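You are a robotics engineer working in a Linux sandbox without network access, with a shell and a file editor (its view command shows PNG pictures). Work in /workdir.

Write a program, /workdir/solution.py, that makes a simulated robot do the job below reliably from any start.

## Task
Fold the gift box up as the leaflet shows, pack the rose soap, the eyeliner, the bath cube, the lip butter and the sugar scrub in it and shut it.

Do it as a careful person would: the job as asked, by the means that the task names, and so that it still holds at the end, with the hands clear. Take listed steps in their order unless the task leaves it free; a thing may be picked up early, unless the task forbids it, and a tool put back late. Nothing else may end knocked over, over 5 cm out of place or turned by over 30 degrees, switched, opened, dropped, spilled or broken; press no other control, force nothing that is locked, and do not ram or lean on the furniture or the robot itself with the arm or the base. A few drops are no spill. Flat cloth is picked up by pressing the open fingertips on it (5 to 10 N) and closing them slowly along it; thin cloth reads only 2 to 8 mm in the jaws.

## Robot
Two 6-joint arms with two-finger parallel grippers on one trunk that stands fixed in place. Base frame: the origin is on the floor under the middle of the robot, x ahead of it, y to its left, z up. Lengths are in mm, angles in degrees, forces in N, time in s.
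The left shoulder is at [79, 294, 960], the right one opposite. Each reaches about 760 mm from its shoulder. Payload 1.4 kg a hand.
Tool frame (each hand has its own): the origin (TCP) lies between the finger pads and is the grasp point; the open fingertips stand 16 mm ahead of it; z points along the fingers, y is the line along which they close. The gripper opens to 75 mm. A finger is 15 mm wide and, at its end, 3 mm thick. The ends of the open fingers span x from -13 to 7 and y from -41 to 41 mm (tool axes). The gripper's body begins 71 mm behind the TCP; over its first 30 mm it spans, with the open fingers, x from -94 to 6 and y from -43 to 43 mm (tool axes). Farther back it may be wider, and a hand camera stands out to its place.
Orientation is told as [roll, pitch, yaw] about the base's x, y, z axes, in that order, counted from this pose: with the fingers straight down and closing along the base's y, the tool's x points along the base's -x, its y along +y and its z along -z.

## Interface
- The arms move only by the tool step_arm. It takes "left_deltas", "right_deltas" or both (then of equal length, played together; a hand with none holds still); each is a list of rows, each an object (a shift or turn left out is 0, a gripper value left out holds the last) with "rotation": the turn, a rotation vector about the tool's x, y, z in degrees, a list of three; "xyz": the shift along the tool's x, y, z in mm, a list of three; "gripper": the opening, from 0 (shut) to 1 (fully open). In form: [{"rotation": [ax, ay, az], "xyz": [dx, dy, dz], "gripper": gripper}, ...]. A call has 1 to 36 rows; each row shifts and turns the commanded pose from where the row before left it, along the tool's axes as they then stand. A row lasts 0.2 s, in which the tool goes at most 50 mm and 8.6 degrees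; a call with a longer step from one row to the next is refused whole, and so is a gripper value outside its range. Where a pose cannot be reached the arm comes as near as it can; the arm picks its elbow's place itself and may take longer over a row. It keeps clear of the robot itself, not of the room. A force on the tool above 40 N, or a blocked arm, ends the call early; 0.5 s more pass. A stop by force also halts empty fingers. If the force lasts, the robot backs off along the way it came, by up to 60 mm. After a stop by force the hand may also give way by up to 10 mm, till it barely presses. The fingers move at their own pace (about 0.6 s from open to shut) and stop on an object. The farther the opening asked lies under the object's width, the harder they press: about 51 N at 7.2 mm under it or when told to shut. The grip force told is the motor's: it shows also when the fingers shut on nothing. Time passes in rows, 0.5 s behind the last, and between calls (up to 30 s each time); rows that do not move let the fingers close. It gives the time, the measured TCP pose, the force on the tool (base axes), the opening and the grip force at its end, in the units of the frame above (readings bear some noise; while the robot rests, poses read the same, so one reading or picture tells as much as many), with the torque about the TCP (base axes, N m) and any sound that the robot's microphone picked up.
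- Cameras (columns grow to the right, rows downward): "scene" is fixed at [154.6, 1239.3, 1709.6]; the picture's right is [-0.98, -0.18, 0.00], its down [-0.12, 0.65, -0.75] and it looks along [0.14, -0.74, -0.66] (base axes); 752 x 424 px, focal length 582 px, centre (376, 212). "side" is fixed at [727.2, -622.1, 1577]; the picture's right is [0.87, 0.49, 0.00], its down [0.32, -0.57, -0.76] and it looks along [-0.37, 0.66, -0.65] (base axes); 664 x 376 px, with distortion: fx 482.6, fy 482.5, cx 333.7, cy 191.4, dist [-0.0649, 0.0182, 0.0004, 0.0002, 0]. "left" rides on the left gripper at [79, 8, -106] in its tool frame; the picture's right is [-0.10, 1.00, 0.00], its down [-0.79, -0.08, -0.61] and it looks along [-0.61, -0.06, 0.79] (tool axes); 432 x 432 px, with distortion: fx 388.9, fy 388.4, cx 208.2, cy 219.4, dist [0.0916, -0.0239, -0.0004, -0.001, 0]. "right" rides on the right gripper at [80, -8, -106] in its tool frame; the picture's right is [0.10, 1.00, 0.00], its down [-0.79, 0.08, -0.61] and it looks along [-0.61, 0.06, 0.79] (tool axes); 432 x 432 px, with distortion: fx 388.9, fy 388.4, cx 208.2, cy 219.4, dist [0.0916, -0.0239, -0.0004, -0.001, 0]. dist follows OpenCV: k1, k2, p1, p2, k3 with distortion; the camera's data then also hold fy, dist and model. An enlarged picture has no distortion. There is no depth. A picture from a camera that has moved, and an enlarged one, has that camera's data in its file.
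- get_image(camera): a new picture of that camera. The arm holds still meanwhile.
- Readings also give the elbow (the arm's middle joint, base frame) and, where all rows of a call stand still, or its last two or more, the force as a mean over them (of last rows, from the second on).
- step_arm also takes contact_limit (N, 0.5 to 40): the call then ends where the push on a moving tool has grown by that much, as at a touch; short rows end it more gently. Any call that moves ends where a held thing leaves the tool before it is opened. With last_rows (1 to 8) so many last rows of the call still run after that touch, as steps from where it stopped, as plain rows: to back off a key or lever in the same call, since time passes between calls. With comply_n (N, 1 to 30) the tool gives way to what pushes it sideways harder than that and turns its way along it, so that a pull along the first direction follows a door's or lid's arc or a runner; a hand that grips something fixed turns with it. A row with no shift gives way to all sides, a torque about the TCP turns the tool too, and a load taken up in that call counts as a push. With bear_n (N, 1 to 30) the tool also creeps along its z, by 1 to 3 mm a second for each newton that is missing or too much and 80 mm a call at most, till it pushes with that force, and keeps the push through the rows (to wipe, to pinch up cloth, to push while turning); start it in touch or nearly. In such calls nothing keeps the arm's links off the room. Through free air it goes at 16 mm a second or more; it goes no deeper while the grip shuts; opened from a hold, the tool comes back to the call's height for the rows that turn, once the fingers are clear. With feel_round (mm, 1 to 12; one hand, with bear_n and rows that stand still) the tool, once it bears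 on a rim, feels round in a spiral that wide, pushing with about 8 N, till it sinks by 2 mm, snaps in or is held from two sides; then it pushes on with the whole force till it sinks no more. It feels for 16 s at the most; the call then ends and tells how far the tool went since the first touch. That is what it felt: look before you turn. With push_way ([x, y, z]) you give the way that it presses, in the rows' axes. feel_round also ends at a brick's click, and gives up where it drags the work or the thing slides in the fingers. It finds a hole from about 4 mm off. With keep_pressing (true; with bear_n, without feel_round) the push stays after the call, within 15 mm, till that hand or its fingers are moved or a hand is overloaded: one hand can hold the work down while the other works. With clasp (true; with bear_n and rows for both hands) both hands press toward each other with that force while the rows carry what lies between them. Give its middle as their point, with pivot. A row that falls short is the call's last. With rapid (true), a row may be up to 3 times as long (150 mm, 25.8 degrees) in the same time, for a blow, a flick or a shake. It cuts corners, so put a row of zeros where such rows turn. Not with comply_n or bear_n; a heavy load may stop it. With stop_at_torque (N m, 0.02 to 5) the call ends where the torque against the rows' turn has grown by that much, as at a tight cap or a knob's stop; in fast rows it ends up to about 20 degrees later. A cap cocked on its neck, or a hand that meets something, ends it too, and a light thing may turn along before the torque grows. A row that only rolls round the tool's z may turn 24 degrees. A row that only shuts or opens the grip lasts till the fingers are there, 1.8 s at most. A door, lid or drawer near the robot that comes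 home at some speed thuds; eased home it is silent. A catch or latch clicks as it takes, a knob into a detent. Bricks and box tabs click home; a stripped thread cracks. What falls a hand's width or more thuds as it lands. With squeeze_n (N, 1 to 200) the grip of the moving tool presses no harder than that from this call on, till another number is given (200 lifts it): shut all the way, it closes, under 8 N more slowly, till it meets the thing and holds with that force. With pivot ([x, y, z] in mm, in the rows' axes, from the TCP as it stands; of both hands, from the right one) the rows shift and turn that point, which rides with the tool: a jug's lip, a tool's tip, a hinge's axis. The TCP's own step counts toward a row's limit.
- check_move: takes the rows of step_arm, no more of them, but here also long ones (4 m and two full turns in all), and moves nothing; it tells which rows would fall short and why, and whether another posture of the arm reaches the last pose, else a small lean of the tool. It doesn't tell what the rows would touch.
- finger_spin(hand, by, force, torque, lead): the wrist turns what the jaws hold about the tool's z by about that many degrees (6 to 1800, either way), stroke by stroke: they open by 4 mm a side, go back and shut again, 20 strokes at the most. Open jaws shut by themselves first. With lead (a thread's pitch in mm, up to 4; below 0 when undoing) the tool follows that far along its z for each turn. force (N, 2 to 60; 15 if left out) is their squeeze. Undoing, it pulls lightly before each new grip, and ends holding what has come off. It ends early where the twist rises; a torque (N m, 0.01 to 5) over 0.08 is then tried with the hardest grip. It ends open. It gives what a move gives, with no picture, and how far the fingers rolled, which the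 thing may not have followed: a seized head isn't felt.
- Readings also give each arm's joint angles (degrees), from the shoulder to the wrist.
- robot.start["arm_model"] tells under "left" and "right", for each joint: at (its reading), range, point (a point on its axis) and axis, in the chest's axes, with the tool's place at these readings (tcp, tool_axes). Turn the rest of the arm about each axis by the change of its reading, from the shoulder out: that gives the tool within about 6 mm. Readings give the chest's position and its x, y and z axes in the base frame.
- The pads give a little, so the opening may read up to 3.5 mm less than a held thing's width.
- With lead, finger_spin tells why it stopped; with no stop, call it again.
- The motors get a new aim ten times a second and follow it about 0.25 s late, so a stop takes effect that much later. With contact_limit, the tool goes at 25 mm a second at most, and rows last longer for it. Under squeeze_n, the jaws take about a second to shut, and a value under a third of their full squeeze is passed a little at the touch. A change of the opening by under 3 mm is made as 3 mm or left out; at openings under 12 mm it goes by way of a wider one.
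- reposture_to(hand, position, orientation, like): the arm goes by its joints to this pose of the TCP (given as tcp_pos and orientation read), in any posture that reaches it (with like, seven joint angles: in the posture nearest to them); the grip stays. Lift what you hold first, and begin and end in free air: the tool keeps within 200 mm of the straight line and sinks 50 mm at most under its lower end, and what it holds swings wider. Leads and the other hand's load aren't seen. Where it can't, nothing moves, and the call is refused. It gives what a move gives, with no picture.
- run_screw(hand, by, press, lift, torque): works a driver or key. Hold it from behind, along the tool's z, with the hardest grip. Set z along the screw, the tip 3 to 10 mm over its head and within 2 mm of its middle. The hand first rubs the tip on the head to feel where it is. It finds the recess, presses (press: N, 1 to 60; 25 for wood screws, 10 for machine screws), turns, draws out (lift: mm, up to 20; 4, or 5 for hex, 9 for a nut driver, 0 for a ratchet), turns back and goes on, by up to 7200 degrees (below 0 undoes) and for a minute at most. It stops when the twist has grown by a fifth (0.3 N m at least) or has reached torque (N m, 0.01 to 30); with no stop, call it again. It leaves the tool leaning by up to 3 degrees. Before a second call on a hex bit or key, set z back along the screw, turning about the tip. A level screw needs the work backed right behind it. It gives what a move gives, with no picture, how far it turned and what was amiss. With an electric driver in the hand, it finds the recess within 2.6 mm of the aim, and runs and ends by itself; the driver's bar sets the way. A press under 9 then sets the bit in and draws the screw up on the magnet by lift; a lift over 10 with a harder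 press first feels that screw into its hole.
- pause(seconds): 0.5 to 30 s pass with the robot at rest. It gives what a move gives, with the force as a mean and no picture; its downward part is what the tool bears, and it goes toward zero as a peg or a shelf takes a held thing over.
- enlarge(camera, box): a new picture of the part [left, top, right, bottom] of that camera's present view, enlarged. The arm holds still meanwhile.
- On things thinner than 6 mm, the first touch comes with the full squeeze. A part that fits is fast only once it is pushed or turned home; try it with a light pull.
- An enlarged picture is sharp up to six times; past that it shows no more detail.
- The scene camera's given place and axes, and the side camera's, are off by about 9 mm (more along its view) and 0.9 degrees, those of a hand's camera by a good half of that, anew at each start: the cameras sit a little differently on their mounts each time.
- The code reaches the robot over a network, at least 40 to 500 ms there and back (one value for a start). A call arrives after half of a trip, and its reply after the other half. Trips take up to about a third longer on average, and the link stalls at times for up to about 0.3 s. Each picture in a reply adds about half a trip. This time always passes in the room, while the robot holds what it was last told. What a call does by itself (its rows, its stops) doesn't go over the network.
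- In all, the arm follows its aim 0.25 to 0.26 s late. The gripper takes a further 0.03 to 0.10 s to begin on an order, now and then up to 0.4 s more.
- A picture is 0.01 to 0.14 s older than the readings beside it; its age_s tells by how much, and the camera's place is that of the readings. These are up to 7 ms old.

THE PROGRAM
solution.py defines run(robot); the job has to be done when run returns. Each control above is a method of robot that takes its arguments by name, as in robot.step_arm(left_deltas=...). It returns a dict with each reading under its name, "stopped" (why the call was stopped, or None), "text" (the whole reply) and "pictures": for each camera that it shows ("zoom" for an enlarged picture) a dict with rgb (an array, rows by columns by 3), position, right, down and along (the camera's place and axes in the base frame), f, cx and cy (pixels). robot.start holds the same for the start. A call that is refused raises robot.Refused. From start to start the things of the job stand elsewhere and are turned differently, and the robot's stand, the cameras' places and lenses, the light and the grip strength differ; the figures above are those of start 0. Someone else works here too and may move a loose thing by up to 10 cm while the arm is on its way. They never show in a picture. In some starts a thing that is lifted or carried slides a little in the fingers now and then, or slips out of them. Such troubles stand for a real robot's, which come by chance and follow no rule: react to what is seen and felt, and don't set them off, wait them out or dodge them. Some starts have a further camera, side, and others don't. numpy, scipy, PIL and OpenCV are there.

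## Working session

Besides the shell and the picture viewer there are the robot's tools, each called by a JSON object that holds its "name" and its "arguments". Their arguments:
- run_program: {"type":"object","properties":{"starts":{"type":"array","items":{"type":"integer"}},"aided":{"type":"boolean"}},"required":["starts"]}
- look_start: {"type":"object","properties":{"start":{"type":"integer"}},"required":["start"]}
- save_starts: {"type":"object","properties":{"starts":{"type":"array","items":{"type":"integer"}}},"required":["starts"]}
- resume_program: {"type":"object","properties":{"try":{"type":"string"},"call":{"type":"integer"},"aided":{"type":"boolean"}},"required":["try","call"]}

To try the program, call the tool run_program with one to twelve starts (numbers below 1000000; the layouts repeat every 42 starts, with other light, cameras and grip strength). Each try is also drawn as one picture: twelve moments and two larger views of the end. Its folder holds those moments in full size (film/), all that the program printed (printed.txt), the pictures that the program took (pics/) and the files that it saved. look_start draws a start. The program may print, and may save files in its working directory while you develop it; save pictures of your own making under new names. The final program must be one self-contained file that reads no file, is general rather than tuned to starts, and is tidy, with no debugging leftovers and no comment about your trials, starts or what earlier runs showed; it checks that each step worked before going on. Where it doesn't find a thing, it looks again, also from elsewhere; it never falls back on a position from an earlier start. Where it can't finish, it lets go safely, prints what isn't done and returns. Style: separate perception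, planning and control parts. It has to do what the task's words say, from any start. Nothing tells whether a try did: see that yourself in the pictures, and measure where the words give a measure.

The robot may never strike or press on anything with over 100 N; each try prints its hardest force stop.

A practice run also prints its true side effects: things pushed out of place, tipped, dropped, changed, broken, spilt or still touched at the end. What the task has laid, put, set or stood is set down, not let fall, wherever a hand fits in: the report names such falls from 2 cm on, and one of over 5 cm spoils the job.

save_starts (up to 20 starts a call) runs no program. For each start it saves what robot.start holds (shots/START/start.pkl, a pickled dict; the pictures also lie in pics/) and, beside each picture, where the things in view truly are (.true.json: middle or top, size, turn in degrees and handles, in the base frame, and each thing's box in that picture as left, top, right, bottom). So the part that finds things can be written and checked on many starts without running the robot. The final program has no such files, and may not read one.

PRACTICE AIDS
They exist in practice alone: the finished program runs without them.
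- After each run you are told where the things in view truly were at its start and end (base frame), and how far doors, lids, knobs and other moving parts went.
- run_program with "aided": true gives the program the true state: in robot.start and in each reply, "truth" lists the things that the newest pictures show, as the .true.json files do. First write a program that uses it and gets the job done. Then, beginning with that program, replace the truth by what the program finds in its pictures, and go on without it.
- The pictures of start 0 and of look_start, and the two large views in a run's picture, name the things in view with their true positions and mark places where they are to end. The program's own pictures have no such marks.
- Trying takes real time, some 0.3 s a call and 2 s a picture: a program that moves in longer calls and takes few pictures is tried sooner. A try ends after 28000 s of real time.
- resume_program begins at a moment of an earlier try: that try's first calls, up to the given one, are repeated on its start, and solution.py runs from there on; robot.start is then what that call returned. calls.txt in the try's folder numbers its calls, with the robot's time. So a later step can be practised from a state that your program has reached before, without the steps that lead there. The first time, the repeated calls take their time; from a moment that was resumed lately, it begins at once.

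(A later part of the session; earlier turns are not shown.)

```bash
cd /workdir; ls; ls src dev2 tmp; wc -l src/*.py dev2/*.py
```

```text
dev
dev2
pics
runs
shots
solution.py
src
start0
tmp
dev2:
common.py
harness.py
mk.py
x1.py
x2.py
x3.py
x4.py

src:
a_geometry.py
b_robot.py
c_box.py
d_views.py
e_belief.py
g_paths.py
h_folds.py
i_pairs.py
k_hands.py
m_job.py

tmp:
dev.pkl
e_fit0.py
fake.py
fits.pkl
fits2.pkl
lay0.png
lay1.png
layouts.pkl
lg.sh
lib.py
log.txt
m.png
mont.py
outl.pkl
steps.py
t1.py
t10.py
t11.py
t12.py
t13.py
t14.py
t15.py
t16.py
t17.py
t18.py
t19.py
t2.py
t20.py
t3.py
t4.py
t5.py
t6.py
t7.py
t8.py
t9.py
tiltmap.py
util.py
wl.py
  200 src/a_geometry.py
  169 src/b_robot.py
  190 src/c_box.py
  198 src/d_views.py
  194 src/e_belief.py
  149 src/g_paths.py
  175 src/h_folds.py
  105 src/i_pairs.py
  146 src/k_hands.py
   79 src/m_job.py
   30 dev2/common.py
  102 dev2/harness.py
    9 dev2/mk.py
   21 dev2/x1.py
    5 dev2/x2.py
   31 dev2/x3.py
    6 dev2/x4.py
 1809 total
```

```bash
cd /workdir; cat src/a_geometry.py src/b_robot.py src/c_box.py
```

```text
"""Fold the gift box, pack the five gifts and shut it.

The file has five parts: geometry, models (robot and box), perception, planning and control.
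Lengths are in mm, angles in degrees, forces in N.
"""
import copy
import itertools
import re
from dataclasses import dataclass, field, replace

import cv2
import numpy as np
from scipy import ndimage, spatial

# ======================================================================================
# Geometry
# ======================================================================================

X, Y, UP = np.eye(3)
TABLE_Z = 740.0


def unit(v):
    v = np.asarray(v, float)
    return v / np.linalg.norm(v, axis=-1, keepdims=True)


def cross(a, b):
    return np.array([a[1] * b[2] - a[2] * b[1], a[2] * b[0] - a[0] * b[2], a[0] * b[1] - a[1] * b[0]])


def sind(angle):
    return np.sin(np.radians(angle))


def cosd(angle):
    return np.cos(np.radians(angle))


def wrap(angle, period=360.0):
    return (angle + period / 2) % period - period / 2


def turn(vector):
    """Rotation matrix of a rotation vector."""
    return cv2.Rodrigues(np.radians(np.asarray(vector, float)))[0]


def turn_vector(rotation):
    return np.degrees(cv2.Rodrigues(np.ascontiguousarray(rotation))[0].ravel())


def heading(angle):
    return np.array([cosd(angle), sind(angle), 0.0])


def bearing(v):
    return np.degrees(np.arctan2(v[1], v[0]))


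def flat(p, z=0.0):
    return np.array([p[0], p[1], z], float)


def polygon_planes(polygon):
    """Outward normals and offsets of the sides of a convex polygon."""
    polygon = np.asarray(polygon, float)
    step = np.roll(polygon, -1, 0) - polygon
    normals = unit(np.stack([step[:, 1], -step[:, 0]], 1))
    normals *= np.sign(((polygon - polygon.mean(0)) * normals).sum(1))[:, None]
    return normals, (normals * polygon).sum(1)


def sample_image(image, pixels):
    """Bilinear values of an image at pixel places of any shape."""
    places = np.asarray(pixels, np.float32).reshape(-1, 2)
    count = len(places)
    places = np.pad(places, ((0, -count % 1024 + 1024 * (count == 0)), (0, 0))).reshape(-1, 1024, 2)
    values = cv2.remap(image, places, None, cv2.INTER_LINEAR, borderMode=cv2.BORDER_REPLICATE)
    return values.reshape(-1, *image.shape[2:])[:count].reshape(np.shape(pixels)[:-1] + image.shape[2:])


def grid(centre, reach, step):
    """All places within `reach` of a centre, `step` apart on each axis."""
    return np.array(list(itertools.product(*[c + s * np.arange(-round(r / s), round(r / s) + 1)
                                             for c, r, s in zip(centre, reach, step)])))


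def put(points, places):
    """Points, given in a thing's own axes, for each of its places (x, y, yaw): places x points x 3."""
    places = np.asarray(places, float)[..., None, :]
    c, s = cosd(places[..., 2]), sind(places[..., 2])
    x, y, z = np.asarray(points, float).T
    return np.stack([places[..., 0] + c * x - s * y, places[..., 1] + s * x + c * y, z + 0 * c], -1)


def beyond_box(points, low, high):
    """Distance of points to an axis-parallel box, negative inside."""
    out = np.maximum(low - points, points - high)
    return np.linalg.norm(np.maximum(out, 0), axis=-1) + np.minimum(out.max(-1), 0)


@dataclass(frozen=True, eq=False)
class Pose:
    """A hand's pose: the point between its fingertips and its axes (z along the fingers, y across the jaws)."""
    point: np.ndarray
    axes: np.ndarray

    @classmethod
    def placing(cls, local, at, axes):
        """The pose that brings a point of the hand to a place."""
        return cls(at - axes @ local, axes)

    def at(self, local):
        return self.point + self.axes @ local

    def shifted(self, shift):
        return Pose(self.point + shift, self.axes)

    def backed(self, distance):
        return self.shifted(-distance * self.axes[:, 2])

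    def turned(self, vector, about):
        rotation = turn(vector)
        return Pose(about + rotation @ (self.point - about), rotation @ self.axes)

    def gap(self, other):
        """Distance and angle to another pose."""
        return np.linalg.norm(other.point - self.point), np.linalg.norm(turn_vector(self.axes.T @ other.axes))

    def toward(self, other, share):
        return Pose(self.point + share * (other.point - self.point),
                    self.axes @ turn(share * turn_vector(self.axes.T @ other.axes)))


def hand_axes(across, tilt=0.0, lean=0.0, flip=1):
    """Axes of a hand that points down and closes along `across`.

    `tilt` swings the wrist away from `across`, `lean` swings it toward the hand's camera,
    and `flip` (1 or -1) picks the side on which the camera stands.
    """
    y = flip * across
    upright = np.stack([cross(y, -UP), y, -UP], 1)
    return turn(cross(across, UP) * tilt) @ upright @ turn(-Y * lean)


@dataclass(frozen=True, eq=False)
class Camera:
    """A pinhole camera; the columns of `axes` are its right, down and along directions."""
    position: np.ndarray
    axes: np.ndarray
    focal: np.ndarray
    centre: np.ndarray
    dist: np.ndarray
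    size: np.ndarray

    @classmethod
    def of(cls, picture):
        axes = np.stack([picture[k] for k in ("right", "down", "along")], 1).astype(float)
        u, _, vt = np.linalg.svd(axes)
        return cls(np.array(picture["position"], float), u @ vt,
                   np.array([picture["f"], picture.get("fy", picture["f"])], float),
                   np.array([picture["cx"], picture["cy"]], float),
                   np.array(picture.get("dist", np.zeros(5)), float),
                   np.array(picture["rgb"].shape[1::-1]))

    def placed(self, position, axes):
        return replace(self, position=position, axes=axes)

    def nudged(self, change):
        """The camera shifted and turned by six numbers in its own axes."""
        return self.placed(self.position + self.axes @ change[:3], self.axes @ turn(change[3:]))

    def depth(self, points):
        return (points - self.position) @ self.axes[:, 2]

    def project(self, points):
        local = (points - self.position) @ self.axes
        xy = local[..., :2] / np.maximum(local[..., 2:], 1.0)
        if self.dist.any():
            k1, k2, p1, p2, k3 = self.dist
            x, y = xy[..., 0], xy[..., 1]
            r2 = np.minimum(x * x + y * y, 1.5)
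            gain = 1 + r2 * (k1 + r2 * (k2 + r2 * k3))
            xy = np.stack([x * gain + 2 * p1 * x * y + p2 * (r2 + 2 * x * x),
                           y * gain + p1 * (r2 + 2 * y * y) + 2 * p2 * x * y], -1)
        return xy * self.focal + self.centre

    def rays(self, pixels):
        pixels = np.asarray(pixels, float)
        matrix = np.array([[self.focal[0], 0, self.centre[0]], [0, self.focal[1], self.centre[1]], [0, 0, 1]])
        xy = cv2.undistortPoints(pixels.reshape(-1, 1, 2), matrix, self.dist).reshape(pixels.shape)
        return np.concatenate([xy, np.ones_like(xy[..., :1])], -1) @ self.axes.T

    def on_level(self, pixels, z):
        rays = self.rays(pixels)
        return self.position + rays * ((z - self.position[2]) / np.minimum(rays[..., 2:], -1e-3))

    def shows(self, pixels, border=2.0):
        return ((pixels > border) & (pixels < self.size - 1 - border)).all(-1)


# ======================================================================================
# Models: the robot
# ======================================================================================
# An arm is described in its zero posture, with the upper arm upright and the hand pointing ahead.

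SIGN = {"left": 1, "right": -1}
OTHER = {"left": "right", "right": "left"}
JAWS = 75.0
TIP_AHEAD = 16.0
ZERO_JOINTS = np.array([0.0, 0.0, 90.0, 0.0, 90.0, 0.0])
JOINT_LOW = np.array([-148.0, -88.0, 22.0, -88.0, 2.0, -118.0])
JOINT_HIGH = np.array([173.0, 118.0, 175.0, 88.0, 178.0, 118.0])
JOINT_POINTS = np.array([[60, 0, -40.9], [80, 0, 0], [80, 0, 264], [325, 0, 324], [399, 0, 363.5], [434.3, 0, 324]])
JOINT_AXES = {side: np.array([[0, 0, -s], Y, Y, Y, [0, 0, s], [-s, 0, 0]], float) for side, s in SIGN.items()}
ZERO_HAND = Pose(np.array([565.3 + TIP_AHEAD, 0.0, 280.0]), np.array([[0.0, 0, 1], [0, 1, 0], [-1, 0, 0]]))
SHOULDER = {side: np.array([60.0, 300.0 * s, 960.0]) for side, s in SIGN.items()}
LENS = {side: np.array([79.5, 8.0 * s, -122.0]) for side, s in SIGN.items()}
LENS_ALONG = {side: unit([-0.61, -0.06 * s, 0.79]) for side, s in SIGN.items()}
MASSES = ((1, (80, 0, 132), 1.3), (2, (200, 0, 320), 1.0), (3, (380, 0, 350), 0.46), (4, (420, 0, 324), 0.35),
          (5, (495, 0, 322), 1.1))
MOTOR_GIVE = np.degrees(1 / np.array([300.0, 350.0, 300.0, 20.0, 10.0, 13.0]))  # degrees for each N m
GEAR_GIVE = np.array([0.12, 0.04, 0.07, 0.45, 0.57, 0.31])  # the part that the readings don't show
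_SPIN = {side: np.array([np.cross(np.eye(3), a) for a in axes]) for side, axes in JOINT_AXES.items()}


def link_frames(side, joints):
    """Rotation and origin of the six links, for one posture or many."""
    joints = np.asarray(joints, float)
    angles = np.radians(joints - ZERO_JOINTS)[..., None, None]
    turns = np.eye(3) + np.sin(angles) * _SPIN[side] + (1 - np.cos(angles)) * (_SPIN[side] @ _SPIN[side])
    rotation, origin = np.eye(3), SHOULDER[side] * [0, 1, 1]
    rotations, origins = [], []
    for i, point in enumerate(JOINT_POINTS):
        turned = rotation @ turns[..., i, :, :]
        rotation, origin = turned, origin + (rotation - turned) @ point
        rotations.append(rotation)
        origins.append(origin)
    return np.stack(rotations, -3), np.stack(origins, -2)


def hand_pose(side, joints):
    rotations, origins = link_frames(side, joints)
    return Pose(origins[5] + rotations[5] @ ZERO_HAND.point, rotations[5] @ ZERO_HAND.axes)


def joint_lines(side, joints):
    """Axis of each joint and a point on it."""
    rotations, origins = link_frames(side, joints)
    return (np.einsum("nij,nj->ni", rotations, JOINT_AXES[side]),
            origins + np.einsum("nij,nj->ni", rotations, JOINT_POINTS))


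def joint_torques(side, joints, force, at):
    axes, points = joint_lines(side, joints)
    return (axes * np.cross(at - points, force)).sum(1) / 1000


def sag(side, joints):
    """How far the joints give under the arm's own weight."""
    rotations, origins = link_frames(side, joints)
    return GEAR_GIVE * sum(joint_torques(side, joints, -9.81 * mass * UP, origins[link] + rotations[link] @ centre)
                           * (np.arange(6) <= link) for link, centre, mass in MASSES)


def solve_joints(side, pose):
    """The joint angles for a pose; beyond the arm's reach they lie outside their range."""
    upper, fore, crook = 264.0, np.hypot(245, 60), np.degrees(np.arctan2(60, 245))
    wrist = pose.at([-44.0, 0.0, -166.3 - TIP_AHEAD]) - SHOULDER[side]
    yaw = bearing(wrist)
    m = turn(-UP * yaw) @ pose.axes @ ZERO_HAND.axes.T
    pitch = np.degrees(np.arctan2(-m[2, 0], m[0, 0]))
    swing = np.degrees(np.arcsin(np.clip(m[1, 0], -1, 1)))
    roll = np.degrees(np.arctan2(-m[1, 2], m[1, 1]))
    ahead, up = np.hypot(wrist[0], wrist[1]) - 20 - 74 * cosd(pitch), wrist[2] + 74 * sind(pitch)
    span = np.clip(np.hypot(ahead, up), 20, upper + fore - 0.01)
    shoulder = np.degrees(np.arctan2(ahead, up) - np.arccos((upper**2 + span**2 - fore**2) / (2 * upper * span)))
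    elbow = 180 + crook - np.degrees(np.arccos((upper**2 + fore**2 - span**2) / (2 * upper * fore)))
    elbow -= (np.hypot(ahead, up) - span) / 4
    s = SIGN[side]
    return np.array([-s * yaw, shoulder, elbow, pitch - shoulder - elbow + 90, 90 + s * swing, -s * roll])


def joint_room(joints):
    """How far the tightest joint is from its limit."""
    return np.minimum(joints - JOINT_LOW, JOINT_HIGH - joints).min(-1)


def _spheres():
    """Rows of link, centre, radius, jaw (-1, 1, or 0 for none) and part."""
    rows = [(0, (60, 0, -55), 48), (1, (80, 0, 0), 55), *[(1, (80, 0, z), 40) for z in (70, 130, 190)],
            (2, (80, 0, 264), 58), (2, (125, 0, 315), 48), *[(2, (x, 0, 324), 36) for x in (185, 230, 275)],
            (3, (325, 0, 324), 48), (3, (360, 0, 360), 38), (3, (399, 0, 392), 45), (4, (408, 0, 324), 40)]
    rows = [(link, centre, radius, 0, 0 if link < 2 else 1) for link, centre, radius in rows]
    body = [((-44, 0, -132), 33), ((85, 0, -128), 25), ((52, 0, -130), 13), ((22, 0, -128), 14)]
    body += [((x, y, -103), 20) for x in (-76, -44, -12) for y in (-26, 0, 26)]
    rows += [(5, ZERO_HAND.at(centre), radius, 0, 2) for centre, radius in body]
    for jaw in (-1, 1):
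        for depth, radius, places in ((3, 3, (4, -4)), (14, 4, (3, -6, -14)), (28, 5, (2, -8, -17, -26)),
                                      (44, 7, (0, -12, -24, -37)), (62, 11, (-3, -19, -35, -52)),
                                      (80, 13, (-8, -32, -56, -80))):
            rows += [(5, ZERO_HAND.at([x, jaw * (radius - 1), -depth]), radius, jaw, 4 if depth < 70 else 3)
                     for x in places]
    return [np.array(column) for column in zip(*rows)]


SPHERE_LINK, SPHERE_CENTRE, RADII, SPHERE_JAW, SPHERE_PART = _spheres()
UPPER_ARM, HAND, FINGERS = SPHERE_PART == 0, SPHERE_PART >= 2, SPHERE_PART == 4


def arm_spheres(side, joints, opening):
    """Centres of the spheres that cover an arm, for one posture or many."""
    rotations, origins = link_frames(side, joints)
    centres = SPHERE_CENTRE + (np.asarray(opening, float)[..., None] * SPHERE_JAW / 2)[..., None] * Y
    return origins[..., SPHERE_LINK, :] + (rotations[..., SPHERE_LINK, :, :] @ centres[..., None])[..., 0]


class ArmModel:
    """An arm as it truly is. Its errors: shift (3) and tilt (2) of its foot, and an offset for each joint.

    Postures are given as the motors read them.
    """
    USUAL_SAG = np.array([0.0, 0.35, 0.45, 0.15, 0.0, 0.0])

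    def __init__(self, side, errors):
        self.side, self.offsets = side, errors[5:11]
        self.tilt = turn(flat(errors[3:5]))
        self.shift = errors[:3] + SHOULDER[side] - self.tilt @ SHOULDER[side]

    def _placed(self, points):
        return points @ self.tilt.T + self.shift

    def _joints(self, posture):
        return posture + self.offsets + sag(self.side, posture)

    def pose(self, posture):
        pose = hand_pose(self.side, self._joints(posture))
        return Pose(self._placed(pose.point), self.tilt @ pose.axes)

    def spheres(self, postures, opening):
        return self._placed(arm_spheres(self.side, postures + self.offsets + self.USUAL_SAG, opening))

    def twists(self, posture):
        """The twist (turn, shift) by which each error moves the hand."""
        axes, points = joint_lines(self.side, self._joints(posture))
        lines = [(X, SHOULDER[self.side]), (Y, SHOULDER[self.side]), *zip(axes @ self.tilt.T, self._placed(points))]
        return [[0, 0, 0, *axis] for axis in np.eye(3)] + [np.radians([*axis, *cross(at, axis)]) for axis, at in lines]

    def posture(self, pose, exact=False):
        joints = solve_joints(self.side, Pose((pose.point - self.shift) @ self.tilt, self.tilt.T @ pose.axes))
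        return joints - self.offsets - (sag(self.side, joints) if exact else self.USUAL_SAG)

    def give(self, posture, force, contact):
        """How far beyond a posture the motors must aim so that a point of the hand presses with a force."""
        if not np.any(force):
            return np.zeros(6)
        return (MOTOR_GIVE + GEAR_GIVE) * joint_torques(self.side, posture, force, hand_pose(self.side, posture).at(contact))

    def stiffness(self, posture):
        """Force for each mm by which the fingertips are aimed under a level that they rest on."""
        torques = np.array([joint_torques(self.side, posture, axis, hand_pose(self.side, posture).point) for axis in np.eye(3)])
        return np.linalg.inv(1000 * torques * np.radians(MOTOR_GIVE + GEAR_GIVE) @ torques.T)[2, 2]


def beyond_trunk(points):
    """Distance to the plate that carries the arms and to the mast on it."""
    plate = beyond_box(points, np.array([-45.0, -450, 850]), np.array([165.0, 450, 893]))
    return np.minimum(plate, np.hypot(points[..., 0] + 50, points[..., 1]) - 45)


# ======================================================================================
# Models: the box
# ======================================================================================
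# The flat blank has the axes u (to the box's right) and v (to its back); w is across the card.

CARD = 3.0
FLOOR_Z = TABLE_Z + CARD


@dataclass(frozen=True, eq=False)
class Panel:
    """A convex panel. Its first side is the crease to its parent; `cut` lists its cut edges as polylines."""
    parent: str
    hinge: tuple
    outward: tuple
    outline: tuple
    cut: tuple

    def mirrored(self, parent):
        def flip(points):
            return tuple((-u, v) for u, v in points)
        return Panel(parent, *flip((self.hinge, self.outward)), flip(self.outline), tuple(map(flip, self.cut)))


def _panels():
    def both(*lines):
        return lines + tuple(tuple((-u, v) for u, v in line) for line in lines)

    def trapezium(a, b):
        return ((-a[0], a[1]), a, b, (-b[0], b[1]))

    def ear(s):
        rim = ((132.7, 84.6 * s), (132.7, 123.5 * s), (122.4, 143.5 * s), (84.4, 143.5 * s), (84.4, 84.6 * s))
        return Panel("right side", (108.0, 83.2 * s), (0, s), ((84.4, 83.2 * s), (132.7, 83.2 * s)) + rim[1:-1], (rim,))

    wing = ((77.6, 145.7), (85.9, 147.7), (94.7, 153.3), (104.6, 164.0), (113.3, 177.8), (122.2, 195.8),
            (122.2, 278.6), (77.6, 296.3))
    right = {
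        "side": Panel("base", (81.5, 0.0), (1, 0), ((81.5, -84.6), (81.5, 84.6), (134.6, 84.6), (134.6, -84.6)),
                      (((134.6, -84.6), (134.6, 84.6)),)),
        "front ear": ear(-1), "back ear": ear(1),
        "wing": Panel("lid", (76.8, 237.0), (1, 0), wing[-1:] + wing[:-1], (wing,))}
    panels = {
        "base": Panel(None, (0.0, 0.0), (0, 1), trapezium((81.5, -86.5), (81.5, 86.5)), ()),
        "front": Panel("base", (0.0, -86.5), (0, -1), trapezium((82.8, -86.5), (82.8, -141.0)),
                       both(((82.8, -88.0), (82.8, -141.0)))),
        "top": Panel("front", (0.0, -139.5), (0, -1), trapezium((79.0, -139.5), (79.0, -146.3)), ()),
        "inner": Panel("top", (0.0, -146.3), (0, -1), trapezium((79.0, -146.3), (76.0, -197.4)),
                       both(((79.0, -146.3), (76.0, -197.4), (63.0, -197.4)), ((60.1, -200.5), (29.5, -200.5)))
                       + (((26.0, -197.4), (-26.0, -197.4)),)),
        "back": Panel("base", (0.0, 86.5), (0, 1), trapezium((81.7, 86.5), (81.7, 139.8)),
                      both(((81.7, 88.0), (81.7, 139.8)))),
        "lid": Panel("back", (0.0, 139.5), (0, 1), trapezium((77.4, 139.5), (77.4, 302.4)), ()),
        "tuck": Panel("lid", (0.0, 302.4), (0, 1), trapezium((72.1, 302.4), (60.5, 347.3)),
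                      (((72.1, 304.0), (60.5, 347.3), (-60.5, 347.3), (-72.1, 304.0)),))}
    for name, panel in right.items():
        panels["right " + name] = panel
        panels["left " + name] = panel.mirrored(panel.parent.replace("right", "left"))
    return panels


PANELS = _panels()
NAMES = list(PANELS)
INDEX = {name: i for i, name in enumerate(NAMES)}
SLOTS = [((s * 26.8, -81.7), (s * 62.5, -81.7), (s * 62.5, -78.0), (s * 26.8, -78.0)) for s in (1, -1)]
_PLANES = [polygon_planes(panel.outline) for panel in PANELS.values()]
SIDE_NORMALS = np.array([np.resize(n, (8, 2)) for n, _ in _PLANES])
SIDE_OFFSETS = np.array([np.resize(d, 8) for _, d in _PLANES])


class Box:
    """The box's state: x, y and yaw of its base, then the angle of each crease."""

    def __init__(self, values):
        self.values = np.array(values, float)
        self.axes = turn(UP * self.values[2])
        self.centre = flat(self.values, TABLE_Z + CARD / 2)
        rotations, origins = [self.axes], [self.centre]
        for name, angle in zip(NAMES[1:], self.values[3:]):
            panel = PANELS[name]
            rotation, origin = rotations[INDEX[panel.parent]], origins[INDEX[panel.parent]]
            hinge = flat(panel.hinge)
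            bent = rotation @ turn([panel.outward[1] * angle, -panel.outward[0] * angle, 0])
            rotations.append(bent)
            origins.append(origin + (rotation - bent) @ hinge)
        self.rotations, self.origins = np.array(rotations), np.array(origins)

    @classmethod
    def blank(cls, x, y, yaw):
        return cls([x, y, yaw] + [0] * (len(NAMES) - 1))

    @staticmethod
    def slot(name):
        return 2 + INDEX[name]

    def __getitem__(self, name):
        return self.values[self.slot(name)]

    @property
    def place(self):
        return self.values[:3]

    def moved(self, place):
        return Box(np.concatenate([place, self.values[3:]]))

    def bent(self, angles):
        values = self.values.copy()
        for name, angle in angles.items():
            values[self.slot(name)] = angle
        return Box(values)

    def at(self, u, v, height=0.0):
        """A point in the base's axes, at a height over the table."""
        return flat(self.centre + self.axes @ [u, v, 0], TABLE_Z + height)

    def local(self, points):
        return (points - flat(self.centre, TABLE_Z)) @ self.axes

    def on(self, name, u, v, w=0.0):
        """Where a point of the flat blank is now."""
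        return self.origins[INDEX[name]] + self.rotations[INDEX[name]] @ [u, v, w]

    def carry(self, owners, points):
        return self.origins[owners] + np.einsum("nij,nj->ni", self.rotations[owners], points)

    def in_panels(self, points):
        """Points in the axes of each panel: panels x points x 3."""
        return (points[None] - self.origins[:, None]) @ self.rotations

    @staticmethod
    def beyond_outline(local):
        """How far points, given for each panel, lie outside its outline."""
        return (local[..., :2] @ SIDE_NORMALS.transpose(0, 2, 1) - SIDE_OFFSETS[:, None]).max(-1)

    def distances(self, points):
        """Distance of points to each panel: panels x points."""
        local = self.in_panels(points)
        return np.hypot(np.maximum(self.beyond_outline(local), 0), local[..., 2]) - CARD / 2

    def crossings(self, eye, points, slack=0.0):
        """Where the rays from `eye` through points meet each panel, in mm behind the points (inf: not at all)."""
        start = self.in_panels(eye[None])
        way = self.in_panels(points) - start
        share = -start[..., 2] / np.where(np.abs(way[..., 2]) < 1e-6, 1e-6, way[..., 2])
        hit = (self.beyond_outline(start + way * share[..., None]) < slack) & (share > 0)
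        return np.where(hit, (share - 1) * np.linalg.norm(points - eye, axis=1), np.inf)

    def corners(self, names=NAMES):
        return np.array([self.on(name, u, v) for name in names for u, v in PANELS[name].outline])


# ======================================================================================
# Models: the other things on the table
# ======================================================================================

LEAFLET_SLOPE = np.array([cosd(60), 0.0, sind(60)])
LEAFLET = np.array([TABLE_Z * UP + s * 203 * Y + h * 293 * LEAFLET_SLOPE for s, h in ((-1, 0), (1, 0), (1, 1), (-1, 1))])


def beyond_leaflet(points, place):
    """Distance to the wedge that the leaflet's stand fills."""
    local = (points - flat(place, TABLE_Z)) @ turn(UP * place[2])
    depth, width, _ = LEAFLET[2]
    return np.max([local @ cross(LEAFLET_SLOPE, Y), local[..., 0] - depth - 15, np.abs(local[..., 1]) - width], 0)


@dataclass(eq=False)
class Gift:
    """A gift: its size and hue, and once it is found its place (x, y, yaw) and the level that it lies on."""
    name: str
    size: tuple
    round: bool
    hue: float
    place: np.ndarray = None
    level: float = TABLE_Z

    def distance(self, points):
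        local = (points - flat(self.place, self.level)) @ turn(UP * self.place[2])
        if self.round:
            local = np.stack([np.hypot(local[..., 0], local[..., 1]), 0 * local[..., 0], local[..., 2]], -1)
        high = np.multiply(self.size, [0.5, 0.5, 1])
        return beyond_box(local, high * [-1, -1, 0], high)


def all_gifts():
    return [Gift("rose soap", (60, 40, 20), False, 350), Gift("eyeliner", (75, 20, 18), False, None),
            Gift("bath cube", (40, 36, 20), False, 150), Gift("lip butter", (38, 38, 19), True, 50),
            Gift("sugar scrub", (42, 42, 20), True, 215)]
```

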